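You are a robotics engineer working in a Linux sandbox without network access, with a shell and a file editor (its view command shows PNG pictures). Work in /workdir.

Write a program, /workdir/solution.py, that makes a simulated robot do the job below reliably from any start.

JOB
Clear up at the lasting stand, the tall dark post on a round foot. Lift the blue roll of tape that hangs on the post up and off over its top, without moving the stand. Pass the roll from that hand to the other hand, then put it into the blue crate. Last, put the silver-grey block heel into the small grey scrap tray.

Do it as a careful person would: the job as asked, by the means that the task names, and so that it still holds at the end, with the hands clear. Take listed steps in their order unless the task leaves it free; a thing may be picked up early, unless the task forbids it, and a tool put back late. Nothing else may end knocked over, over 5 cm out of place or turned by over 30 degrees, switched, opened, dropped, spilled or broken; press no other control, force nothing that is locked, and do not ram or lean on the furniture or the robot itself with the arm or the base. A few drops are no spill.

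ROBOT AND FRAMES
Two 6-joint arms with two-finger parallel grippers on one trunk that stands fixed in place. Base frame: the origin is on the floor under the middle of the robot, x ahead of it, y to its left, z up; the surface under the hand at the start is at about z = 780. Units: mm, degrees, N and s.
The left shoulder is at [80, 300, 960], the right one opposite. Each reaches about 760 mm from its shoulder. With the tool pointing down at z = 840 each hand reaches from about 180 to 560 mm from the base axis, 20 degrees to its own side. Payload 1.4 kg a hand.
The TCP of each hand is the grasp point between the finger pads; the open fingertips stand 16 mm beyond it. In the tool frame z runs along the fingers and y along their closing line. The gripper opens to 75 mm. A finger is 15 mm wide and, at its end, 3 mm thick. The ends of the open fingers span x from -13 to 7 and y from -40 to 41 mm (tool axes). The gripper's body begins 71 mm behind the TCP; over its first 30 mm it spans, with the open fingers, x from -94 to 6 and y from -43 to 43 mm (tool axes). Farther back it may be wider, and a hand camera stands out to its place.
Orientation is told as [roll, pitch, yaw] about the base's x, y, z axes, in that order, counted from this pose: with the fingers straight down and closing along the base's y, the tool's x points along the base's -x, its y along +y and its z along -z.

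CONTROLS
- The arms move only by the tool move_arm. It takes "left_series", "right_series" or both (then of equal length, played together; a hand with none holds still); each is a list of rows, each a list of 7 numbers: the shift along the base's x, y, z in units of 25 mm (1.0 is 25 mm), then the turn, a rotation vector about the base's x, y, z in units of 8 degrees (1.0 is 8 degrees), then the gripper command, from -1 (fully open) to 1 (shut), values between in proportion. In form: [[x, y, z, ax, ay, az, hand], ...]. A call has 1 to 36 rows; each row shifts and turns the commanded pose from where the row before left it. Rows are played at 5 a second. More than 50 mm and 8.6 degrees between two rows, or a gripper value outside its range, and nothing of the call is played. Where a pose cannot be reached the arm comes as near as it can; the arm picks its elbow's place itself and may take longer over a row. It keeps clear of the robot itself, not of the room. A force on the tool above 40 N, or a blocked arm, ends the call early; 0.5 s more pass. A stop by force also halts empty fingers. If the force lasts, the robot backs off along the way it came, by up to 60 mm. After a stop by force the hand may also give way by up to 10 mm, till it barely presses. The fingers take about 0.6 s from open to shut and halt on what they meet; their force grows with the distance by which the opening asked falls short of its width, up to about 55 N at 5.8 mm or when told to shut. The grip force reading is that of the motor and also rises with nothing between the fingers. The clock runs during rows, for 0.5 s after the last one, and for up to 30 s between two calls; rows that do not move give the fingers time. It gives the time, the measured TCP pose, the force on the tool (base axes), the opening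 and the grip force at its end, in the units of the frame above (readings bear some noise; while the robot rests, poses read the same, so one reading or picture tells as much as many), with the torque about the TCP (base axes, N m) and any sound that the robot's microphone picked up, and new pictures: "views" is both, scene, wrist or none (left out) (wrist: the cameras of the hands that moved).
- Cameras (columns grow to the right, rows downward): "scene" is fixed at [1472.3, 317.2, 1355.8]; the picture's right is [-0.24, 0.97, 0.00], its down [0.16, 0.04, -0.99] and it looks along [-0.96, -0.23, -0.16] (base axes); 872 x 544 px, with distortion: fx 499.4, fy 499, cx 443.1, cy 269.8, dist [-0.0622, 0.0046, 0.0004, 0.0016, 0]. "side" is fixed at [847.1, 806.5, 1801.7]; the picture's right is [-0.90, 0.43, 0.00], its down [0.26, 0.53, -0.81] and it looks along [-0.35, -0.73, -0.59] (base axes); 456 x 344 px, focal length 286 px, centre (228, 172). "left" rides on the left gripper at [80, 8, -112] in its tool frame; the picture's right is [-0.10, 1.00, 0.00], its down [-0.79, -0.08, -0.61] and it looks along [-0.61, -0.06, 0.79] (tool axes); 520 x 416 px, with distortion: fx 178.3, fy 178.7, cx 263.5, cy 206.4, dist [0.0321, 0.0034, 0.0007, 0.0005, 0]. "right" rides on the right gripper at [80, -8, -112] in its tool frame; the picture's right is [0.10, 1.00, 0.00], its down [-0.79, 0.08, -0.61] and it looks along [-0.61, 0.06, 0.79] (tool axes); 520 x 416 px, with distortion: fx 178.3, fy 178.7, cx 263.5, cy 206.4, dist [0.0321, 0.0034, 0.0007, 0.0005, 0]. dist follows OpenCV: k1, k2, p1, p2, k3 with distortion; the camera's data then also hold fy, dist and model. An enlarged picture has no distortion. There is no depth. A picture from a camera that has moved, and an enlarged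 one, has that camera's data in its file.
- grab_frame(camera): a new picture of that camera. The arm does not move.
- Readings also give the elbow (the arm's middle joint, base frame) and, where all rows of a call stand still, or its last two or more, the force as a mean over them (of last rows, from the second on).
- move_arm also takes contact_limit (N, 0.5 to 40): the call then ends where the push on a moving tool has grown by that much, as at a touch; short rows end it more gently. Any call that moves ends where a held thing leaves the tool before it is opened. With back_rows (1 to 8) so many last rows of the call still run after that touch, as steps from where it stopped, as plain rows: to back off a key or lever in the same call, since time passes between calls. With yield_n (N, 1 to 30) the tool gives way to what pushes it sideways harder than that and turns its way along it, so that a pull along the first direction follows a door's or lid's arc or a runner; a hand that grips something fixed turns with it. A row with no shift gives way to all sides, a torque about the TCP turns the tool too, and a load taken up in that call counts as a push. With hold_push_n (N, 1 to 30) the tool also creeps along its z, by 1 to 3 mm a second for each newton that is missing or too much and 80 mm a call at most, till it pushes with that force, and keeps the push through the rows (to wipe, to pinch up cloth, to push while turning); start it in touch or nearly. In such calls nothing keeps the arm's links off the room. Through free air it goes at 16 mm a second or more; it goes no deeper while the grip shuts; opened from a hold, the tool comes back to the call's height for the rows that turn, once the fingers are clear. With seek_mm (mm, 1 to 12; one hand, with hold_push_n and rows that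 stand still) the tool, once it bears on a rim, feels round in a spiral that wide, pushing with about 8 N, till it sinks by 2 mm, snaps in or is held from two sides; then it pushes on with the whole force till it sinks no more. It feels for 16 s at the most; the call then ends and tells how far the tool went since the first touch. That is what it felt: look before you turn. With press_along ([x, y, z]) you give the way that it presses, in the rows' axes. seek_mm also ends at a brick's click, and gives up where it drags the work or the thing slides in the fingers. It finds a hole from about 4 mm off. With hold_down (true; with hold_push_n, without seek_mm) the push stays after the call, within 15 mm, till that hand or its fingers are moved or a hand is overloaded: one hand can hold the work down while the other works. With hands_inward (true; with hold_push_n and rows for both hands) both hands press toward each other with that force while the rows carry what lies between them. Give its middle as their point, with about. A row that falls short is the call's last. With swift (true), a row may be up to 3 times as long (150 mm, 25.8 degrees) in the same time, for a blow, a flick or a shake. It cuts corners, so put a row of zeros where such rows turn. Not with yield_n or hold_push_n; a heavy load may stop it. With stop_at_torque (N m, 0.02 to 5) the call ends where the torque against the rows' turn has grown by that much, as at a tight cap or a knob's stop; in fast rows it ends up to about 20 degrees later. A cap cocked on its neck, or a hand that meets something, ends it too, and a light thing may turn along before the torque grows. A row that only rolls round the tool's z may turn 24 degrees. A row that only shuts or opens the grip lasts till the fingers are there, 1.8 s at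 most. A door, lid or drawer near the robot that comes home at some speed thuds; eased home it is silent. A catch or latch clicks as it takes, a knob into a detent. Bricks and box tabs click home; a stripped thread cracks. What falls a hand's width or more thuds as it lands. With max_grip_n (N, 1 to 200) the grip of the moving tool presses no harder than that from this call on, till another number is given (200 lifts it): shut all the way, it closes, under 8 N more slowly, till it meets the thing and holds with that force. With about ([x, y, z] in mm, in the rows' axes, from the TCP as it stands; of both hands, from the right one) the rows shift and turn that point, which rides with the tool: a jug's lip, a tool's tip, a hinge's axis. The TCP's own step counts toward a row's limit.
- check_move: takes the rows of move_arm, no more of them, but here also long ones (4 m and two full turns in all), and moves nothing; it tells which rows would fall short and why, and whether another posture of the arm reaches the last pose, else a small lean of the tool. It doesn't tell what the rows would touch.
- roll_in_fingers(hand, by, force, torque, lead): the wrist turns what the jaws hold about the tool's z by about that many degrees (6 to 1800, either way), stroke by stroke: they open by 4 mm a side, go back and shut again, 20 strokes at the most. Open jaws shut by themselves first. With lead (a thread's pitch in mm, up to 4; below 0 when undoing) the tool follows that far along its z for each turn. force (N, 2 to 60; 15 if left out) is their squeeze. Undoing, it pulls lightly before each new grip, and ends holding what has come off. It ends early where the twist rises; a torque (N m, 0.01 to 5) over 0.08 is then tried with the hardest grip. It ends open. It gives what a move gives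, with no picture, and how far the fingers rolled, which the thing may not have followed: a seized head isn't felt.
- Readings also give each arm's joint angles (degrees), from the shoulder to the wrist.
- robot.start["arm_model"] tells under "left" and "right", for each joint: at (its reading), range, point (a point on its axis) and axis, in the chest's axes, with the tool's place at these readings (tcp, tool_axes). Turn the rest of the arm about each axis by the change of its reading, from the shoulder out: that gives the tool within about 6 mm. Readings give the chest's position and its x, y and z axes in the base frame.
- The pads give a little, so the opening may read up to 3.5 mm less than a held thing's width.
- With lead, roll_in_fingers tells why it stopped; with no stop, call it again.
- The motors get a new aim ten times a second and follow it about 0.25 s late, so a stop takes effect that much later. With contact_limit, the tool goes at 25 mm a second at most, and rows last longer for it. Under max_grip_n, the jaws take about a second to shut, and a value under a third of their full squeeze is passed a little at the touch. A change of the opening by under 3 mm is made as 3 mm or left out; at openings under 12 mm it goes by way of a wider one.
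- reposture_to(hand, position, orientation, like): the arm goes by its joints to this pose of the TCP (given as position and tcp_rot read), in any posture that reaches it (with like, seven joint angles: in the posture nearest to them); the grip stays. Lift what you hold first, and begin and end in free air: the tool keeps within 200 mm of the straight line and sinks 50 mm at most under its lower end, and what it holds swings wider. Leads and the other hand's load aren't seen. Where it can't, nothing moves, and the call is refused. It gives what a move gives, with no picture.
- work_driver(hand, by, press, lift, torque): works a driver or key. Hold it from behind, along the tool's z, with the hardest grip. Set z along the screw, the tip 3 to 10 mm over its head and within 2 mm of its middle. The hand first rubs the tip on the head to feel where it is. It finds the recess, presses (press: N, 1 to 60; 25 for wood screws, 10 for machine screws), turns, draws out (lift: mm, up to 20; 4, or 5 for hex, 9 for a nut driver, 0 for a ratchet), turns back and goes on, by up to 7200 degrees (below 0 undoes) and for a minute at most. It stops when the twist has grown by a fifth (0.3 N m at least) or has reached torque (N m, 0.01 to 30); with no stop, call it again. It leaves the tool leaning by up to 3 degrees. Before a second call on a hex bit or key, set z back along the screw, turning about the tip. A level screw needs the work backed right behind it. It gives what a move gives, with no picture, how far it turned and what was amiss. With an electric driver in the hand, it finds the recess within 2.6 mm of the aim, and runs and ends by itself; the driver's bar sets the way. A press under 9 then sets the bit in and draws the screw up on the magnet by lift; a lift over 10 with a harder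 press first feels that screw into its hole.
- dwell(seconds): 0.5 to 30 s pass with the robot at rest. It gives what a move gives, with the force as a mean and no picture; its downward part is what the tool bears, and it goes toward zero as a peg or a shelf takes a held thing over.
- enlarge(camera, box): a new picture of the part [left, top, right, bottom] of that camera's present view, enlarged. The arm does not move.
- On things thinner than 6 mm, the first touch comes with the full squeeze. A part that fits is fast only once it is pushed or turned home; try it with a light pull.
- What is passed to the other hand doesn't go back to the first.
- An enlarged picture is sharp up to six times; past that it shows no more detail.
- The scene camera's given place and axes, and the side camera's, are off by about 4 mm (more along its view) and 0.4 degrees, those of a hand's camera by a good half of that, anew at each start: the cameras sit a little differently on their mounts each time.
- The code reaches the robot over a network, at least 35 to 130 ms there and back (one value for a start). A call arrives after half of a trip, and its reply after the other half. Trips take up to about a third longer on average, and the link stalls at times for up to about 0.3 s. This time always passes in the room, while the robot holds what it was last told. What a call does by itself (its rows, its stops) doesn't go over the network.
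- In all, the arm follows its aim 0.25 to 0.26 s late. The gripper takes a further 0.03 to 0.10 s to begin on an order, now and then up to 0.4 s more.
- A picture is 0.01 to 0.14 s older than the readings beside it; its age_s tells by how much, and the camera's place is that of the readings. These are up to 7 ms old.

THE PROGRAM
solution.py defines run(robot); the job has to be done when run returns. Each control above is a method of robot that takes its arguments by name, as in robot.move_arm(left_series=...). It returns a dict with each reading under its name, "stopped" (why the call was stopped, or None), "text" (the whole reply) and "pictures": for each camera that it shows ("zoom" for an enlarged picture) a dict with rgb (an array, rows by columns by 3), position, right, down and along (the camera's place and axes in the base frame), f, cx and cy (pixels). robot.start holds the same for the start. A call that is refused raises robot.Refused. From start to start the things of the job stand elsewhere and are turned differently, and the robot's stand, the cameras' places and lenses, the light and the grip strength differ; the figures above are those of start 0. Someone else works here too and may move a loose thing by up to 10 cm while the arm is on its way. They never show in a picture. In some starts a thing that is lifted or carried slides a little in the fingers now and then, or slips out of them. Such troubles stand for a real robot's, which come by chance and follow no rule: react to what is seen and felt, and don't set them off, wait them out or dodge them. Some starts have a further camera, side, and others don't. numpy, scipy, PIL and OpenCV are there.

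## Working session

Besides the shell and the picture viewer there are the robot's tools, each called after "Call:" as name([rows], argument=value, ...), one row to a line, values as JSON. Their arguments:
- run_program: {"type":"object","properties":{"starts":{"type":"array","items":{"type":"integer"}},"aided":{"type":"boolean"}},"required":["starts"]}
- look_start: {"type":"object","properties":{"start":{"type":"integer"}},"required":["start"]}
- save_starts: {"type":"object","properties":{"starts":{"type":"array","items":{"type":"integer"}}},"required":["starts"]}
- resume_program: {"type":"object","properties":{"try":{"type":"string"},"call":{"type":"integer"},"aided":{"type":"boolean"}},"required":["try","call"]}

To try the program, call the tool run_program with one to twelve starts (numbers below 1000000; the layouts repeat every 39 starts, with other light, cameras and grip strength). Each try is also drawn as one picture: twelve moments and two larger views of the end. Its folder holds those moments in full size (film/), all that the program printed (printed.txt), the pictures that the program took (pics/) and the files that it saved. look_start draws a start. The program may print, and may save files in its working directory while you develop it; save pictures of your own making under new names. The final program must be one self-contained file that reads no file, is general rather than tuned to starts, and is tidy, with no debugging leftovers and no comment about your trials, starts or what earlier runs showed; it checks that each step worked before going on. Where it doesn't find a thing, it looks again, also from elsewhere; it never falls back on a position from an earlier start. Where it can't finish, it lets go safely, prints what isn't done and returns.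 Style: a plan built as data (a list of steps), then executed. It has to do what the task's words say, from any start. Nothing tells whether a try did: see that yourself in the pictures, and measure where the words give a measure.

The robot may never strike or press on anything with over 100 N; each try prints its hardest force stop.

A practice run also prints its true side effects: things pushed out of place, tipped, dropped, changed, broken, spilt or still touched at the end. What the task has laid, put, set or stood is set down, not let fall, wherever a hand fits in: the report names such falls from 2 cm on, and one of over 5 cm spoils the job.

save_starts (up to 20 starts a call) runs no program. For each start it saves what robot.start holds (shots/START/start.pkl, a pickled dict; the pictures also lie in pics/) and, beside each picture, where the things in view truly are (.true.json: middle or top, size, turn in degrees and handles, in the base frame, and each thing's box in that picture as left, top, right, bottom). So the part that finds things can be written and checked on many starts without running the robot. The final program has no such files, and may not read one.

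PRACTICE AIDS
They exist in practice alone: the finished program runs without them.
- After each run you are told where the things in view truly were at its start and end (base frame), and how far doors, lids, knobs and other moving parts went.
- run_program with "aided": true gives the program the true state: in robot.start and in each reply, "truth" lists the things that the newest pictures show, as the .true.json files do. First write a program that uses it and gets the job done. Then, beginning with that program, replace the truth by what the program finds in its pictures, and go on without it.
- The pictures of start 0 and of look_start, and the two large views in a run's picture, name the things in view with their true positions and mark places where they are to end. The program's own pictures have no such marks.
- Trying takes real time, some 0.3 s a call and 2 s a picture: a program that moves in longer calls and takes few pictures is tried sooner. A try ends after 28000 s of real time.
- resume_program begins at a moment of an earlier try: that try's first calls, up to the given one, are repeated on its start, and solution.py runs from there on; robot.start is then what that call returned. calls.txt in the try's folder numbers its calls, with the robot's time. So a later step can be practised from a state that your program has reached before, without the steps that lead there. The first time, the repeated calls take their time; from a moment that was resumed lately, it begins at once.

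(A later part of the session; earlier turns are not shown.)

```bash
cd /workdir/dev; cat p6_job.py
```

```text
# ---------------------------------------------------------------- the robot at the bench

GAZE = unit([-0.16, 0, 1])  # the middle of what a hand's camera sees past the fingers, in the tool frame
TRUNK = [box(pose([0, 0, 860]), [100, 400, 45]), tube(pose(), 45, 900, 1600)]
UNSEEN = box(pose([1420, 0, 1000]), [1000, 2000, 1000])  # shunned till the stand and the crate are found


class Workplace:
    """The arms, the cameras and the things, with ways to find, take and put down a thing."""

    def __init__(self, robot):
        self.robot, self.rng = robot, np.random.default_rng(0)
        self.arms = {side: Arm(robot, side) for side in ("left", "right")}
        self.things = self.post, self.roll, self.crate, self.heel, self.tray = Post(), Roll(), Crate(), Heel(), Tray()
        self.cameras = {name: Camera(picture) for name, picture in robot.start["pictures"].items()}
        self.fixed = [name for name in ("scene", "side") if name in self.cameras]
        self.bench = on_bench([550.0, 0.0])  # the middle of the work

    def obstacles(self, arm, *ignored):
        """What this arm has to keep clear of; the bench comes first."""
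        found = [box(pose([1000, 0, BENCH_HEIGHT - 500]), [850, 2000, 500]), *TRUNK]
        if self.post.T is None or self.crate.T is None:
            found.append(UNSEEN)
        for other in self.arms.values():
            if other is not arm and other not in ignored:
                found.append(cluster(*other.chain.balls(other.q, hand_balls(other.width))))
        for thing in self.things:
            if thing.known and thing is not arm.load and thing not in ignored:
                found += thing.solids()
        return found

    def travel(self, arm, joints, margin=40.0):
        arm.travel(joints, self.obstacles(arm), self.rng, margin)

    def choose(self, arm, marks, joints, least, bonus=0.0):
        """The index of the best marked way to hold the tool."""
        if not (marks >= least).any():
            raise Cramped(f"the {arm.side} hand has no room")
        ease = np.minimum(arm.chain.slack(joints).min(-1), 50) / 5 - norm(joints[:, 0] - arm.q) / 30
        return np.argmax(np.where(marks >= least, marks + bonus + ease, -np.inf))

    # ------------------------------------------------------------ seeing

    def view(self, name, middle=None, size=None):
        """A new picture; enlarged to `size` mm round a point if that is given and in view."""
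        camera, arm, window = self.cameras[name], self.arms.get(name), None
        if arm:
            camera.T = arm.T @ arm.mount
        if size:
            pixel, whole = camera.project(middle), np.array([camera.width, camera.height])
            half = camera.f * size / max((middle - camera.eye) @ camera.T[:3, 2], 1) * whole / camera.height
            if camera.shows(pixel) and half[1] < camera.height / 2:
                corner = np.clip(pixel - half, 0, whole - 2 * half)
                window = [int(v) for v in (*corner, *(corner + 2 * half))]
        if window:
            view = View(self.robot.enlarge(camera=name, box=window)["pictures"]["zoom"])
        else:
            view = View(self.robot.grab_frame(camera=name)["pictures"][name])
        if arm:
            view.T = arm.T @ inv(arm.reading) @ view.T
        return view

    def sight(self, thing, name, T, least):
        """The fit of a thing near this pose if it has the least score, else None."""
        fit = thing.refine(self.view(name, place(T), thing.size), T)
        return fit if fit.score >= least else None

    def search(self, thing, name):
        """Fits of a thing anywhere in a camera's view; a small one is checked in an enlarged picture."""
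        for rough in thing.candidates(self.view(name), self.bench)[:4]:
            least = thing.fair if thing.known and norm(place(rough.T) - place(thing.T)) < 25 else thing.good
            if rough.score > 0.6 * thing.good:
                fit = self.sight(thing, name, rough.T, least) if thing.size else rough
                if fit and fit.score >= least and thing.can_be(fit.T):
                    yield fit

    def spot(self, thing, name):
        """Look for a thing with one camera, first where it was. Returns the fit, or None."""
        fit = (thing.known and self.sight(thing, name, thing.T, thing.fair)) or next(self.search(thing, name), None)
        if fit:
            thing.T, thing.astray = fit.T, False
            if isinstance(thing, Container) and name in self.fixed:
                thing.stand_on_bench()
        return fit

    def look_at(self, arm, target, distances, elevations, margin=45.0, unlike=()):
        """Bring a hand's camera to where it sees a point freely, if possible along a new ray. Returns the ray."""
        n, uniform = 1500, self.rng.uniform
        azimuth, elevation = bearing(target - arm.chain.base) + uniform(-80, 80, n), uniform(*elevations, n)
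        across = heading(azimuth + 90)
        turn = rot(elevation[:, None] * across) @ axes(heading(azimuth), across) @ rot(uniform(-110, 110, (n, 1)) * Z)
        rays = turn @ GAZE
        eyes = target - rays * uniform(*distances, (n, 1))
        obstacles = self.obstacles(arm)
        marks, joints = arm.rate(pose(eyes - turn @ place(arm.mount), turn)[:, None], arm.cover(), obstacles, margin)
        line = target + (eyes - target)[:, None] * np.linspace(0.35, 1, 15)[:, None]
        hidden = np.min([distance(line).min(-1) for distance in obstacles if distance is not UNSEEN], 0)
        bonus = np.minimum(hidden, 50) + sum(30 * np.minimum(norm(rays - ray), 0.8) for ray in unlike)
        best = self.choose(arm, marks, joints, margin / 2, bonus - norm(joints[:, 0] - arm.q) / 10)
        self.travel(arm, joints[best, 0], margin)
        return rays[best]

    def find(self, thing, arm):
        """Get a close and central look at a thing with a hand's camera, searching from several places."""
        last = [] if thing.T is None else [on_bench(place(thing.T))]
        haunts = cycle([*last, self.bench, on_bench(place(self.post.T)), place(self.crate.T)])
        rays, lead = [], thing.known
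        for attempt in range(10):
            if not lead and attempt % 3 == 0:
                lead = any(self.spot(thing, name) for name in self.fixed)
            if lead:
                target, distances = place(thing.T), thing.distances
            else:
                target, distances = next(haunts) + attempt * self.rng.uniform(-15, 15, 3) * [1, 1, 0], (330, 480)
            elevations = (35, 75) if target[2] < BENCH_HEIGHT + 250 else (0, 35)
            rays.append(self.look_at(arm, target, distances, elevations, unlike=rays[-2:]))
            fit = self.spot(thing, arm.side)
            if fit and lead and norm(place(thing.T) - target) < 70:
                return fit
            lead, thing.astray = bool(fit), not fit and thing.T is not None
        raise Trouble(f"the {thing.name} isn't found")

    def check_hold(self, arm):
        """See whether the load has slid or turned between the pads. Returns the picture."""
        thing, tool = arm.load, arm.T
        view = self.view(arm.side, place(thing.T), thing.size)

        def fit_from(T):
            return view.fit(thing.shape, T, (8, 3, 8, 5, 10, 5), 4, tool[:3, :3])
        fit = fit_from(thing.T)
        if fit.score < 0.75:
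            slid = [shifted(tool @ pose(rotation=rot(turn * Y)) @ arm.hold, -drop * Z)
                    for drop, turn in zip(*grid([0, 8, 16], [0, -14, 14]))]
            other = best_of(map(fit_from, [*slid, thing.refine(view, thing.T).T]))
            if other.score > fit.score + 0.05 and norm(place(other.T) - place(fit.T)) < 45:
                fit = other
        if fit.score >= thing.fair:
            thing.T, arm.hold = fit.T, inv(tool) @ fit.T
        return view

    def check_place(self, container, arm):
        """Look whether a container is still where it was, if need be from elsewhere. Returns its shift."""
        before, cameras = container.T, [arm.side, *self.fixed] if container.size else [*self.fixed, arm.side]
        seer = next((name for name in cameras if self.spot(container, name)), None)
        if not seer:
            self.find(container, arm)
        elif seer in self.fixed and norm(place(container.T) - place(before)) < 25:
            container.T = before  # from so far off, a small shift can't be told from an error
        return place(container.T) - place(before)

    # ------------------------------------------------------------ handling

    def grasp(self, arm, thing, grips, index, joints, leeway=30):
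        """Go to one of a thing's grips, looking again on the way, and shut the fingers."""
        def nearest_grip(near, allowed):
            tools = thing.frame @ grips.poses
            misses = distance_of_poses(near, tools)
            if misses.min() > allowed:
                raise Trouble(f"the {thing.name} isn't where it was")
            return tools[misses.argmin()]

        target, way = thing.frame @ grips.poses[index], []
        arm.set_opening(grips.opening)
        self.travel(arm, joints)
        try:
            for stations, allowed in (((65, 48, 35), leeway), ((22, 10, 0), 10)):
                way.append(arm.T)
                if not self.spot(thing, arm.side):
                    raise Trouble(f"the {thing.name} isn't seen before the hand")
                target = nearest_grip(target, allowed)
                for station in stations:
                    arm.slide(backed(target, station))
                arm.settle(backed(target, station), within=4)
            arm.set_opening(0)
            if not grips.widths[0] <= arm.width <= grips.widths[1]:
                raise Trouble(f"the fingers didn't close on the {thing.name}")
            if fit := self.sight(thing, arm.side, thing.T, thing.good):
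                thing.T = fit.T
                nearest_grip(arm.T, 20)
        except Trouble:
            arm.set_opening(grips.opening)
            for T in reversed(way):
                arm.slide(T)
            raise
        arm.load, arm.hold, arm.widths = thing, inv(arm.T) @ thing.T, grips.widths

    def let_go(self, arm, opening, way=None):
        """Open the fingers and draw them off this way, or else back along themselves."""
        arm.load, start = None, arm.T
        arm.set_opening(opening)
        for station in (14, 32, 60):
            arm.slide(backed(start, station) if way is None else shifted(start, station * way))

    def regroup(self):
        """Feel what the hands still hold; one that has lost its load is drawn back and opened."""
        for arm in self.arms.values():
            with suppress(Trouble):
                arm.send([])
            if arm.opening == 0 and not arm.load:
                with suppress(Trouble):
                    tools = np.array([shifted(backed(arm.T, back), up * Z)
                                      for back, up in ((60, 0), (45, 30), (15, 45))])
                    marks, joints = arm.rate(tools[:, None], arm.cover(), self.obstacles(arm), 20)
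                    arm.slide(tools[self.choose(arm, marks, joints, 0, [10, 5, 0])])
                arm.set_opening(OPEN)

    def rate_places(self, arm, thing, hold, rest, spots, step=10):
        """Ways to set a thing, held like this, down on one of the spots with the rotation `rest` or a turn of it."""
        k, yaw = grid(range(len(spots)), np.arange(0, 360, step))
        height = -(thing.shape.grid @ rest[2]).min()
        tools = pose(spots[k.astype(int)] + height * Z, rot(yaw[:, None] * Z) @ rest) @ inv(hold)
        obstacles = self.obstacles(arm, thing)
        hand = hand_balls(min(arm.width + 14, OPEN))
        opened, joints = arm.rate(np.stack([shifted(tools, 60 * Z), tools], 1), hand, obstacles[1:], 45)
        carried = arm.room(joints[:, 1], arm.cover(arm.width, thing, hold), obstacles[1:]).min(-1)
        over_bench = arm.room(joints[:, 1], hand[hand[:, 2] < -30], obstacles[:1]).min(-1)
        marks = np.min([opened, carried, 1.5 * over_bench], 0)
        bonus = thing.handiness(tools @ hold, arm.chain.base) - norm(spots[k.astype(int)] - spots.mean(0)) / 12
        return tools, marks, joints, bonus

    def rate_grips(self, arm, thing, grips, container):
        """Marks for grips on a thing, by the room where it lies and in its container, or once it is stood up."""
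        tools, hand = thing.frame @ grips.poses, hand_balls(grips.opening)
        marks, joints = arm.rate(np.stack([backed(tools, 80), tools, shifted(tools, 50 * Z)], 1),
                                 hand, self.obstacles(arm, thing))
        if container:
            here, marks = marks, np.full(len(marks), -np.inf)
            for k in np.argsort(self.rng.uniform(0, 3, len(here)) - here)[:24]:
                level, as_it_is = (self.rate_places(arm, thing, inv(tools[k]) @ thing.T, rest, container.spots(), 20)[1]
                                   for rest in thing.rests())
                marks[k] = min(here[k], max(level.max(), min(as_it_is.max(), 1), -3))
        elif thing.toppled:
            level, as_it_is = thing.rests()
            up = (rot(0.15 * rotvec(as_it_is @ level.T)) @ level)[2]  # it falls the last bit by itself
            heights = apply(inv(thing.T) @ tools, hand[:, :3]) @ up - hand[:, 3] - (thing.shape.grid @ up).min()
            marks = np.minimum(marks, np.maximum(heights[:, hand[:, 2] < -30].min(1), 1))
        return marks, joints

    def pick_up(self, arm, thing, container=None):
        """Take a thing from where it lies; a later kind of grip is used only where it has clearly more room."""
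        options = []
        for grips in thing.grips():
            marks, joints = self.rate_grips(arm, thing, grips, container)
            options.append((marks.max() - 3 * len(options), grips, marks, joints))
            if marks.max() >= 8:
                break
        _, grips, marks, joints = max(options, key=lambda option: option[0])
        index = self.choose(arm, marks, joints, max(min(marks.max() - 3, 8), -10))
        self.grasp(arm, thing, grips, index, joints[index, 0])
        rest, hold, width = place(thing.T), arm.hold, arm.width
        arm.slide(shifted(arm.T, 45 * Z))
        self.check_hold(arm)
        if norm(place(arm.hold) - place(hold)) > 10 or arm.width < width - 2:
            arm.lower_till_borne((place(thing.T) - rest)[2])
            self.let_go(arm, grips.opening, Z)
            raise Trouble(f"the {thing.name} has slid in the fingers")

    def set_down(self, arm, spots, container=None):
        """Set the load down on one of the spots, let go of it and draw back."""
        thing = arm.load
        self.check_hold(arm)
        options = []
        for rest, lean in product(thing.rests(), (0, 8, -8, 16, -16)):
            rest = rot(lean * unit(np.cross(Z, arm.T[:3, 2]))) @ rest
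            tools, marks, joints, bonus = self.rate_places(arm, thing, arm.hold, rest, spots)
            options.append((tools, marks, joints, bonus - 5 * len(options)))
            if marks.max() >= 10:
< truncated lines 268-320 >
...      self.anchor(self.crate, name)
        for roll in self.search(self.roll, name) if self.post.T is None else ():
            if Roll.hangs(roll.T) and self.sight(self.post, name, Post.under(roll.T), Post.good):
                self.roll.T, self.post.T = roll.T, Post.under(roll.T)
                self.anchor(self.roll, name)
                break
        return self.crate.T is not None and self.post.T is not None

    def survey(self):
        if not any(self.survey_with(name) for name in self.fixed):
            for height, y, side in ((400, -300, "right"), (120, 300, "left"), (400, 300, "left"), (120, -300, "right")):
                target = self.bench + [0, y, height] + self.rng.uniform(-60, 60, 3)
                self.look_at(self.arms[side], target, (350, 650), (-10, 50))
                found = self.survey_with(side)
                self.travel(self.arms[side], FOLDED)
                if found:
                    break
            else:
                raise Trouble("the crate, or the roll on its post, isn't found")
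        self.bench = on_bench((place(self.post.T) + place(self.crate.T)) / 2)
        sides = ("right", "left") if place(self.post.T)[1] < place(self.crate.T)[1] else ("left", "right")
        self.giver, self.taker = (self.arms[side] for side in sides)

    def calibrate(self, role, name, looks):
        """Let an arm learn its errors by looking at a thing from some directions."""
        arm, thing, rays = getattr(self, role), getattr(self, name), []
        where = (thing.distances, (25, 80)) if thing is self.crate else ((260, 360), (-5, 35))
        for _ in range(looks + 3):
            rays.append(self.look_at(arm, place(self.anchors[thing].T), *where, margin=70, unlike=rays[-1:]))
            for camera in self.fixed[:1] if thing is self.crate else ():
                if self.spot(thing, camera) and norm(place(thing.T) - place(self.anchors[thing].T)) > 25:
                    self.anchor(thing, camera)
            fit = self.spot(thing, arm.side)
            if fit and norm(place(fit.T) - place(self.anchors[thing].T)) < 80:
                thing.T = arm.learn(self.anchors[thing], fit)
                looks -= 1
                if not looks:
                    return
        raise Trouble(f"the {arm.side} hand doesn't see the {thing.name}")

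    def calibrate_by_load(self, role):
        """Let an arm learn its errors from where a fixed camera sees what it holds."""
        arm = getattr(self, role)
        for name in self.fixed if arm.load else ():
            self.check_hold(arm)
            fit = self.sight(arm.load, name, arm.load.T, arm.load.good)
            if fit and norm(place(fit.T) - place(arm.load.T)) < 60:
                arm.load.T = arm.learn(Anchor(fit.T, np.array([5, 5, 5, 10, 10, 10])), Fit(arm.load.T, 1, np.eye(6)))
                return

    def fold(self, role):
        self.travel(getattr(self, role), FOLDED)

    def over_post(self, hold, turn, height, tilt):
        """Tool poses that hold the roll, level and turned like this, round the post's axis; the hand's side dips."""
        fingers = (turn @ inv(hold)[..., :3, :3])[..., 2]
        return pose(place(self.post.T) + height * Z, rot(tilt * unit(np.cross(fingers, Z))) @ turn) @ inv(hold)

    def place_post(self):
        """The roll shows where the post is as long as it hangs as it did at first."""
        if Roll.hangs(self.roll.T):
            self.post.T = Post.under(self.roll.T)

    def take_hanging_roll(self):
        arm, roll = self.giver, self.roll
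        roll.T = pose(place(roll.T), tilt_to(upward(roll.T)))
        self.place_post()
        grips = roll.by_faces()
        hanging = roll.T @ grips.poses
        lifted = [self.over_post(inv(grips.poses), np.eye(3), *stage) for stage in ((-8, 0), *self.LIFT[1::2])]
        marks, joints = arm.rate(np.stack([backed(hanging, 90), hanging, *lifted], 1),
                                 hand_balls(grips.opening), self.obstacles(arm, roll))
        index = self.choose(arm, marks, joints, 0)
        self.grasp(arm, roll, grips, index, joints[index, 0])
        self.place_post()

    def centre_on_post(self):
        """See how the roll sits in the fingers, and how far to the side the post is."""
        view, post = self.check_hold(self.giver), self.post
        fit = post.refine(view, post.T)
        if fit.score >= post.good:
            side = unit(np.cross(Z, place(post.T) - view.eye))
            post.T = shifted(post.T, side * np.clip((place(fit.T) - place(post.T)) @ side, -6, 6))

    def slide_on_post(self, target, pace):
        """Move the roll; if the post holds it back sideways, give way and reckon with the post lying that way."""
        arm = self.giver
        arm.slide(target, pace)
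        lag = arm.lag[:3] * [1, 1, 0]
        if norm(lag) > 10:
            self.post.T = shifted(self.post.T, -2 * lag)
            arm.send(glide(arm.aim, shifted(arm.aim, -lag)))
            raise Trouble("the roll catches on the post")

    def unthread(self):
        """Swing the roll level about its high side, then lift it over the cap and the pin."""
        arm, roll, post = self.giver, self.roll, self.post
        self.centre_on_post()
        tilt, first = rotvec(tilt_to(upward(roll.T))), place(roll.T) - place(post.T)
        last = np.array([0, 0, max(first[2], -8)])
        for share in (0.15, 0.35, 0.55, 0.78, 1.0):
            rise = 1 - np.sinc(norm(tilt) * (1 - share) / 180) * (1 - share) / np.sinc(norm(tilt) / 180)
            middle = place(post.T) + first + (last - first) * [share, share, rise]
            self.slide_on_post(pose(middle, rot(tilt * (1 - share)) @ levelled(roll.T)[:3, :3]) @ inv(arm.hold), 5)
            if share in (0.55, 1.0):
                self.centre_on_post()
        turn = levelled(roll.T)[:3, :3]
        for height, dip in self.LIFT:
            if height > last[2]:
                self.slide_on_post(self.over_post(arm.hold, turn, height, dip), 7)

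    def lift_off(self):
        """Get the roll into the first hand and clear of the post, wherever it is by now."""
        arm, roll = self.giver, self.roll
        if not arm.load:
            if not roll.known or not self.post.threads(roll):
                self.find(roll, arm)
            if self.post.threads(roll):
                self.take_hanging_roll()
            else:
                self.pick_up(arm, roll)
        if self.post.threads(roll):
            self.unthread()
        self.check_hold(arm)
        if self.post.threads(roll):
            raise Trouble("the roll is still round the post")

    def crate_grips(self):
        """Grips on the roll that lean so that the second hand can lay it in the crate."""
        kinds = [self.roll.by_wall([pitch], [side]) for pitch in (20, 28, 35, 42, 47) for side in (1, -1)]
        marks = [self.rate_places(self.taker, self.roll, inv(kind.poses[0]), np.eye(3), self.crate.spots(), 20)[1].max()
                 for kind in kinds]
        fitting = [kind.poses for kind, mark in zip(kinds, marks) if mark >= min(25, max(marks) - 5)]
        return kinds[0]._replace(poses=np.concatenate(fitting))

    def off_giver(self, grips):
        """Those of the grips that keep off the first hand."""
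        first, second = hand_balls(55), hand_balls(grips.opening)
        distance = cluster(apply(inv(self.giver.hold), first[:, :3]), first[:, 3])
        apart = np.min([(distance(apply(backed(grips.poses, back), second[:, :3])) - second[:, 3]).min(-1)
                        for back in (0, 40, 80)], 0)
        return grips._replace(poses=grips.poses[apart >= min(20, apart.max() - 3)])

    def meeting_place(self, grips):
        """Joints for the first arm that offer the roll, low over the bench and level if that can be."""
        giver, taker, n = self.giver, self.taker, 4000
        low, high = self.bench + [-150, -220, 110], self.bench + [40, 220, 350]
        turns = rot(self.rng.normal(0, 1, (n, 3)) * self.rng.choice([0, 15, 90], (n, 1)))
        rolls = pose(self.rng.uniform(low, high, (n, 3)),
                     turns @ rot(self.rng.uniform(-180, 180, (n, 1)) * Z) @ levelled(self.roll.T)[:3, :3])
        for scatter in (1.0, 0.6, 0.3, 0.0):
            marks, offering = giver.rate((rolls @ inv(giver.hold))[:, None], giver.cover(),
                                         self.obstacles(giver, taker))
            which = self.rng.choice(np.argsort(-marks)[:max((marks > 5).sum(), 1)], 3000)
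            rolls, marks, offering = rolls[which], marks[which], offering[which]
            tools = rolls @ grips.poses[self.rng.integers(len(grips.poses), size=len(which))]
            taking, joints = taker.rate(np.stack([backed(tools, 80), tools], 1), hand_balls(grips.opening),
                                        self.obstacles(taker, giver, self.roll))
            between = taker.room(joints[:, 1], hand_balls(grips.opening),
                                 [cluster(*giver.chain.balls(offering[:, 0], hand_balls(55)))]).min(-1)
            marks = np.min([marks, taking, between + 20], 0)
            bonus = -norm((place(rolls) - self.bench) * [1, 0.5, 1]) / 20 - 20 * norm(rolls[:, :2, 2])
            if not scatter:
                return offering[self.choose(giver, marks, offering, 10, bonus), 0]
            parents = rolls[np.argsort(-marks - bonus)[:20]].repeat(20, 0)
            rolls = moved(parents, scatter * self.rng.normal(0, [25, 25, 25, 6, 6, 12], (len(parents), 6)))
            rolls[:, :3, 3] = np.clip(place(rolls), low, high)

    def offer_and_take(self):
        giver, taker, roll = self.giver, self.taker, self.roll
        grips = self.crate_grips()
        self.travel(giver, self.meeting_place(self.off_giver(grips)))
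        self.check_hold(giver)
        grips = self.off_giver(grips)
        tools = roll.T @ grips.poses
        marks, joints = taker.rate(np.stack([backed(tools, 80), tools], 1), hand_balls(grips.opening),
                                   self.obstacles(taker, roll))
        index = self.choose(taker, marks, joints, 3)
        self.grasp(taker, roll, grips, index, joints[index, 0], leeway=48)

    def hand_over(self):
        """Pass the roll; from then on it is the second hand's, even if it has to be picked up again."""
        if self.passed:
            return
        if not self.taker.load:
            if norm(self.taker.q - FOLDED) > 15:
                self.fold("taker")
            if not self.giver.load:
                self.lift_off()
            self.offer_and_take()
        self.passed = True
        self.let_go(self.giver, 55)
        self.taker.send([])

    def find_tray(self):
        """Find the tray, and let the first arm learn the bench's height and level from it."""
        fit = self.find(self.tray, self.giver)
        self.anchor(self.tray, self.giver.side)
        self.tray.T = self.giver.learn(self.anchors[self.tray], fit)

    def stand_up(self, arm, thing):
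        """Get a toppled thing upright again, in as many turns on a free spot as that takes."""
        while thing.toppled and self.patience:
            self.patience -= 1
            if not arm.load:
                self.pick_up(arm, thing)
            self.put_aside(arm)
            self.find(thing, arm)

    def put_into(self, role, name, container_name):
        arm, thing, container = (getattr(self, key) for key in (role, name, container_name))
        if not arm.load:
            self.find(thing, arm)
            if container.holds(thing):
                self.check_place(container, arm)
        self.stand_up(arm, thing)
        if arm.load or not container.holds(thing):
            if not arm.load:
                self.pick_up(arm, thing, container)
            try:
                self.set_down(arm, container.spots(), container)
            except Cramped:
                self.put_aside(arm)  # so as to take it another way
                raise
            if not self.spot(thing, arm.side):
                self.find(thing, arm)
            self.check_place(container, arm)
        if not container.holds(thing):
            raise Trouble(f"the {thing.name} isn't in the {container.name}")
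        if thing.toppled and self.patience:
            raise Trouble(f"the {thing.name} has toppled in the {container.name}")

    def put_aside(self, arm):
        """Set down what a hand holds: back on the post if it is still round it, else on a free spot."""
        if arm.load is self.roll and self.post.threads(self.roll):
            arm.lower_till_borne(max((place(self.roll.T) - place(self.anchors[self.roll].T))[2], 0))
            self.let_go(arm, 55)
        elif arm.load:
            for thing in (self.tray, self.heel):
                if not thing.known:
                    any(self.spot(thing, name) for name in self.fixed)
            x, y = grid([-120, -60, 0], np.arange(-300, 301, 50))
            self.set_down(arm, self.bench + np.column_stack([x, y, 0 * x]))


Step = namedtuple("Step", "text action arguments")

PLAN = [
    Step("raise the hands", Job.raise_hands, ()),
    Step("find the stand, the roll and the crate", Job.survey, ()),
    Step("check the second arm by the crate", Job.calibrate, ("taker", "crate", 2)),
    Step("draw the second hand back", Job.fold, ("taker",)),
    Step("check the first arm by the crate", Job.calibrate, ("giver", "crate", 1)),
    Step("check the first arm by the roll", Job.calibrate, ("giver", "roll", 2)),
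    Step("lift the roll off the post", Job.lift_off, ()),
    Step("pass the roll to the other hand", Job.hand_over, ()),
    Step("draw the first hand back", Job.fold, ("giver",)),
    Step("check the second arm by the roll", Job.calibrate_by_load, ("taker",)),
    Step("put the roll into the crate", Job.put_into, ("taker", "roll", "crate")),
    Step("take the second hand clear", Job.fold, ("taker",)),
    Step("find the tray", Job.find_tray, ()),
    Step("put the heel into the tray", Job.put_into, ("giver", "heel", "tray")),
    Step("take the first hand clear", Job.fold, ("giver",)),
]
TRIES = 12


def carry_out(job, step, tries=TRIES):
    """Try a step till it works. Returns whether it did."""
    for _ in range(tries):
        try:
            step.action(job, *step.arguments)
            return True
        except (Trouble, job.robot.Refused, np.linalg.LinAlgError, cv2.error) as trouble:
            print(f"{step.text}: {trouble}")
            with suppress(Trouble, job.robot.Refused):
                job.regroup()
    return False


def run(robot):
    job = Job(robot)
    for index, step in enumerate(PLAN):
        if not carry_out(job, step):
            for arm in job.arms.values():
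                carry_out(job, Step(f"free the {arm.side} hand", Job.put_aside, (arm,)), 3)
                carry_out(job, Step(f"take the {arm.side} hand clear", Job.travel, (arm, FOLDED)), 2)
            print("Not done:", "; ".join(left.text for left in PLAN[index:]))
            return
    print("Done: the roll is in the crate and the heel in the tray.")
```

```bash
cd /workdir/dev; sed -n 258,325p p6_job.py; cat p4_things.py
```

```text
    def set_down(self, arm, spots, container=None):
        """Set the load down on one of the spots, let go of it and draw back."""
        thing = arm.load
        self.check_hold(arm)
        options = []
        for rest, lean in product(thing.rests(), (0, 8, -8, 16, -16)):
            rest = rot(lean * unit(np.cross(Z, arm.T[:3, 2]))) @ rest
            tools, marks, joints, bonus = self.rate_places(arm, thing, arm.hold, rest, spots)
            options.append((tools, marks, joints, bonus - 5 * len(options)))
            if marks.max() >= 10:
                break
        tools, marks, joints, bonus = map(np.concatenate, zip(*options))
        best = self.choose(arm, marks, joints, 2, bonus)
        goal = tools[best] @ arm.hold
        self.travel(arm, joints[best, 0])
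        self.check_hold(arm)
        if distance_of_poses(tools[best], goal @ inv(arm.hold)) > 10:
            raise Trouble(f"the {thing.name} has slid in the fingers")
        shift = self.check_place(container, arm) if container else np.zeros(3)
        if norm(shift) > 25:
            raise Trouble(f"the {container.name} isn't where it was")
        if norm(arm.q - joints[best, 0]) > 10:
            self.travel(arm, joints[best, 0])
        target = shifted(goal, shift) @ inv(arm.hold)
        for height in (42, 28, 18):
            arm.slide(shifted(target, height * Z), pace=5)
        arm.lower_till_borne((place(arm.T) - place(target))[2])
        self.let_go(arm, np.clip(arm.width + 14, 40, OPEN), Z)


# ---------------------------------------------------------------- the job's steps

class Job(Workplace):
    """Each step can be begun anew from wherever a trouble has left things."""

    LIFT = ((6, 0), (22, 0), (45, 6), (PIN_HEIGHT + 45, 15))  # the roll's heights over the cap, and its tilts there

    def __init__(self, robot):
        super().__init__(robot)
        self.giver = self.taker = None
        self.anchors, self.passed = {}, False
        self.patience = 5  # how often a toppled thing may yet be taken up to right it

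    def raise_hands(self):
        for arm in self.arms.values():
            if place(arm.T)[2] < BENCH_HEIGHT + 200:
                outward = heading(bearing(place(arm.T) - arm.chain.base) + 90)
                high = on_bench(place(arm.T)) + 260 * Z
                arm.slide(pose(high, rot(-28 * outward) @ axes(-Z, arm.T[:3, 1])), pace=15)
            arm.slide(arm.chain.forward(FOLDED), pace=20)

    def anchor(self, thing, name):
        """Note where a thing is, and how surely. A container stands level on the bench."""
        shift, lean = (7, 1.0) if name in self.fixed else (40, 5.0)
        if isinstance(thing, Container):
            thing.stand_on_bench()
            self.anchors[thing] = Anchor(thing.T, np.array([shift, shift, 5, 0.2, 0.2, 0.2]))
        else:
            self.anchors[thing] = Anchor(thing.T, np.array([shift] * 3 + [lean] * 3))

    def survey_with(self, name):
        if self.crate.T is None and self.spot(self.crate, name):
            self.anchor(self.crate, name)
        for roll in self.search(self.roll, name) if self.post.T is None else ():
            if Roll.hangs(roll.T) and self.sight(self.post, name, Post.under(roll.T), Post.good):
                self.roll.T, self.post.T = roll.T, Post.under(roll.T)
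                self.anchor(self.roll, name)
                break
# ---------------------------------------------------------------- the job's things

BENCH_HEIGHT = 780.0

Grips = namedtuple("Grips", "poses opening widths")  # tool poses in a thing's frame; the least and most width


def on_bench(point):
    return np.array([*point[:2], BENCH_HEIGHT])


def best_of(fits):
    return max(fits, key=lambda fit: fit.score)


def upward(T):
    """The z axis of a pose, reversed if it points down."""
    return T[:3, 2] * (1 if T[2, 2] >= 0 else -1)


def levelled(T):
    return pose(place(T), tilt_to(upward(T)).T @ T[:3, :3])


class Thing:
    """A thing of the job and its pose as last seen.

    A fit counts from the score `good` on, or from `fair` on where the thing is expected;
    `size` is the radius that an enlarged picture of it should cover, `distances` how far off it is seen best.
    """

    name, shape, good, fair, size = "", None, 0.5, 0.5, None
    spread, reach, distances = (15, 15, 10, 1.5, 1.5, 15), 6, (220, 340)

    def __init__(self):
        self.T, self.astray = None, False  # astray: it is no longer there

    @property
    def known(self):
        return self.T is not None and not self.astray

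    @property
    def frame(self):
        """The frame that its grips are given in."""
        return self.T

    @property
    def toppled(self):
        return False

    def handiness(self, T, shoulder):
        """Marks for poses that it may be left in, by how well it can be taken up from them."""
        return 0.0

    def rests(self):
        """The rotations that it may be set down with: level or, failing that, as it is."""
        return [levelled(self.T)[:3, :3], self.T[:3, :3]]

    def can_be(self, T):
        return True

    def fit(self, view, T):
        return view.fit(self.shape, T, self.spread, self.reach)

    def starts(self, view, T):
        """Where to begin fits of a thing that is near this pose."""
        return [levelled(T)] + [view.upright_guesses(self.shape, place(T) + dz * Z, 40, 1)[0] for dz in (-8, 0, 8)]

    def refine(self, view, T):
        """The best fit near this pose."""
        return best_of(self.fit(view, start) for start in self.starts(view, T))

    def candidates(self, view, bench):
        """Fits anywhere over the bench, the best first."""
        kept = []
        for fit in sorted((self.fit(view, T) for T in self.guesses(view, bench)), key=lambda fit: -fit.score):
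            if self.can_be(fit.T) and all(norm(place(fit.T) - place(other.T)) > 30 for other in kept):
                kept.append(fit)
        return kept


class Post(Thing):
    """The stand; its x axis points to the wing screw, on which the roll's high side rests."""

    name, shape, good, size = "stand", POST, 0.38, 95.0
    spread, reach = (6, 6, 8, 2, 2, 0.1), 4
    HEIGHT, FOOT_RADIUS, FOOT_HEIGHT = 500.0, 165.0, 11.0

    @staticmethod
    def under(roll):
        """Where the post's top must be for the roll to hang like this."""
        return pose(place(roll), rot(bearing(-upward(roll)) * Z)) @ pose([-4, 0, 45])

    def starts(self, view, T):
        return [shifted(T, dz * Z) for dz in (0, -8, 8)]

    def threads(self, roll):
        x, y, z = place(roll.T) - place(self.T)
        return np.hypot(x, y) < ROLL_HOLE and -150 < z < PIN_HEIGHT + ROLL_WIDTH

    def solids(self):
        T = self.T
        return [tube(T, 17, -self.HEIGHT, 0), tube(T, 25, -CAP_HEIGHT, 0), tube(T, 5, 0, PIN_HEIGHT),
                box(T @ pose([33, 0, -45]), [18, 8, 15]),
                tube(T, self.FOOT_RADIUS, -self.HEIGHT, self.FOOT_HEIGHT - self.HEIGHT)]


class Roll(Thing):
    name, shape, good, fair, size = "roll", ROLL, 0.62, 0.58, 95.0
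    spread, reach = (30, 30, 30, 25, 25, 25), 4
    WALL = (ROLL_RADIUS + ROLL_HOLE) / 2
    balls = np.column_stack([WALL * heading(np.arange(0, 360, 30)), np.full(12, 16.0)])

    @staticmethod
    def hangs(T, within=10):
        """Whether it is tilted as it is when it rests on the post's wing screw."""
        return abs(norm(rotvec(tilt_to(upward(T)))) - 41) < within

    def can_be(self, T):
        """At first it hangs on the post; later it can also lie on something, or be near where it was."""
        height = T[2, 3] - BENCH_HEIGHT
        hanging = abs(height - Post.HEIGHT + 45) < 90 and self.hangs(T, 20)
        return hanging or self.T is not None and (-50 < height < 80 or norm(place(T) - place(self.T)) < 80)

    def onto_blue(self, view, T):
        return view.fit(TAPE, T, self.spread, 12).T

    def starts(self, view, T):
        """Its outline hardly tells to which side it leans, so both are tried."""
        ray = unit(place(T) - view.eye)
        face = T[:3, 2] * -np.sign(T[:3, 2] @ ray)
        long, mirror = unit(np.cross(ray, face)), 2 * np.degrees(np.arcsin(ray @ face))
        return [T] + [self.onto_blue(view, pose(place(T), rot(tilt * long) @ T[:3, :3]))
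                      for tilt in (0, 12, -12, 25, mirror, mirror - 12)]

    def guesses(self, view, bench):
        return [self.onto_blue(view, T) for T in view.roll_guesses()
                if norm((place(T) - bench)[:2]) < 700 and self.can_be(T)]

    def solids(self):
        return [tube(self.T, ROLL_RADIUS, -ROLL_WIDTH / 2, ROLL_WIDTH / 2, ROLL_HOLE)]

    @staticmethod
    def by_faces():
        """From outside, a finger on either face."""
        angle, side = grid(np.arange(0, 360, 10), [1, -1])
        out = heading(angle)
        return Grips(pose((ROLL_RADIUS - 2) * out, axes(-out, side[:, None] * Z)), 60.0, (18.0, 29.0))

    @classmethod
    def by_wall(cls, pitches, sides=(1, -1)):
        """From either face, the upper first, a finger in the hole and one outside."""
        angle, side, face, pitch = grid(np.arange(0, 360, 15), sides, [1, -1], pitches)
        out, up = heading(angle), face[:, None] * Z
        square = pose(cls.WALL * out + (ROLL_WIDTH / 2 - 3) * up, axes(-up, side[:, None] * out))
        return Grips(square @ pose(5 * X, rot(-pitch[:, None] * Y)), 45.0, (12.0, 26.0))

    def grips(self):
        return [self.by_wall([20, 30, 40]), self.by_faces()]


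class Heel(Thing):
    name, shape, good, size = "heel", HEEL, 0.6, 70.0
    spread = (15, 15, 10, 4, 4, 15)
    balls = np.array([(x, y, 13, 15) for x in (-15, 12) for y in (-15, 15)] + [(0, 0, -5, 21)], float)
    TOPPLED = Rotation.from_euler("zyz", np.column_stack(
        grid(range(0, 360, 60), [22, 45, 70, 90, 180], range(0, 360, 15))), degrees=True).as_matrix()

    @staticmethod
    def stands(T):
        return T[2, 2] > 0.98

    @property
    def frame(self):
        """Upright, and turned with its flat side or, if it lies on a side, with its axis."""
        x, _, z = self.T[:3, :3].T
        return pose(place(self.T), rot(bearing(x if abs(z[2]) > 0.8 else z) * Z))

    @property
    def toppled(self):
        return self.T[2, 2] < 0.8

    def handiness(self, T, shoulder):
        """On its side, it can be stood up only by a hand that comes from its wide end."""
        return 40 * (T[:, :3, 2] * heading(bearing(shoulder - place(T)))).sum(-1)

    def rests(self):
        """Upside down, it has to go onto its flat side before it can be brought upright."""
        turn = self.T[:3, :3]
        return [tilt_to(turn[:, 2]).T @ turn if turn[2, 2] > -0.8 else turn @ rot(-80 * Y), turn]

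    def fit(self, view, T):
        return view.fit(HEEL, T, self.spread if self.stands(T) else (15, 15, 15, 25, 25, 25), self.reach)

    def refine(self, view, T):
        """Toppled, it can lie any way; the best fits are shaken to get them out of false matches."""
        if self.stands(T):
            return super().refine(view, T)
        fits, starts = [], [T] + view.turned_guesses(HEEL, self.TOPPLED, place(T), 40, 16)
        for shakes in np.random.default_rng(0).normal(0, [3, 3, 3, 15, 15, 15], (5, 16, 6)):
            fits = sorted(fits + [self.fit(view, start) for start in starts], key=lambda fit: -fit.score)[:4]
            starts = [moved(fit.T, shake) for fit, shake in zip(cycle(fits), shakes)]
        return fits[0]

    def guesses(self, view, bench):
        """It stands on the bench or the stand's foot; once astray, it may have toppled near where it was."""
        level = bench + (HEEL_SIZE[2] / 2 + 7) * Z
        guesses = view.upright_guesses(HEEL, level, 450, 6)
        for x, y in zip(*grid([-120, 0, 120], [-120, 0, 120])) if self.astray else ():
            guesses += view.turned_guesses(HEEL, self.TOPPLED, place(self.T) * [1, 1, 0] + [x, y, level[2]], 64, 4)
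        return guesses

    def solids(self):
        return [tube(self.T, 33, -HEEL_SIZE[2] / 2, HEEL_SIZE[2] / 2)]

    def grips(self):
        """From above, and deep, since it tapers and would drop out of the fingertips if it slid; best square on."""
        kinds, any_pitch = [], [-48, -35, -20, -10, 0, 10, 20, 30, 40, 48, 56]
        for skews, pitches in (([-10, 0, 10], [10, 20, 30, 40, 48]), (range(-24, 25, 12), any_pitch),
                               (range(-40, 41, 10), any_pitch)):
            side, skew, pitch = grid(range(0, 360, 90), skews, pitches)
            tools = pose(7 * Z, axes(-Z, heading(side + skew)) @ rot(-pitch[:, None] * Y))
            kinds.append(Grips(tools, OPEN, (28.0, 66.0)))
        return kinds


class Container(Thing):
    """An open box. Its origin is the middle of its rim; `area` is how far off the middle a thing may be put."""

    outside, wall, bottom, area = (0, 0, 0), 0.0, 0.0, (0, 0)

    @property
    def known(self):
        """It may be shifted, but it can't fall or roll away."""
        return self.T is not None

    def stand_on_bench(self):
        self.T = levelled(pose(on_bench(place(self.T)) + self.outside[2] * Z, self.T[:3, :3]))

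    def solids(self):
        return walls(self.T, *self.outside, self.wall)

    def spots(self):
        x, y = grid(*(np.linspace(-half, half, 3 + 2 * int(half / 30)) for half in self.area))
        return apply(self.T, np.column_stack([x, y, np.full(len(x), self.bottom - self.outside[2])]))

    def holds(self, thing):
        x, y, z = apply(inv(self.T), [place(thing.T)])[0]
        return abs(x) < self.outside[0] / 2 - 15 and abs(y) < self.outside[1] / 2 - 15 and z < 75 - self.outside[2]


class Crate(Container):
    name, shape, good, fair = "crate", CRATE, 0.48, 0.45
    spread, reach, distances = (30, 30, 20, 4, 4, 8), 20, (380, 600)
    outside, wall, bottom, area = CRATE_SIZE, 12.0, 4.0, (118, 58)

    def starts(self, view, T):
        return [T]

    def guesses(self, view, bench):
        return view.upright_guesses(CRATE, bench + CRATE_SIZE[2] * Z, 600, 8)


class Tray(Container):
    name, shape, good, fair, size = "tray", TRAY, 0.6, 0.52, 115.0
    outside, wall, bottom, area = TRAY_SIZE, 3.0, 4.0, (14, 4)

    def guesses(self, view, bench):
        return [T for dz in (-8, 8) for T in view.upright_guesses(TRAY, bench + (TRAY_SIZE[2] + dz) * Z, 450, 4)]
```

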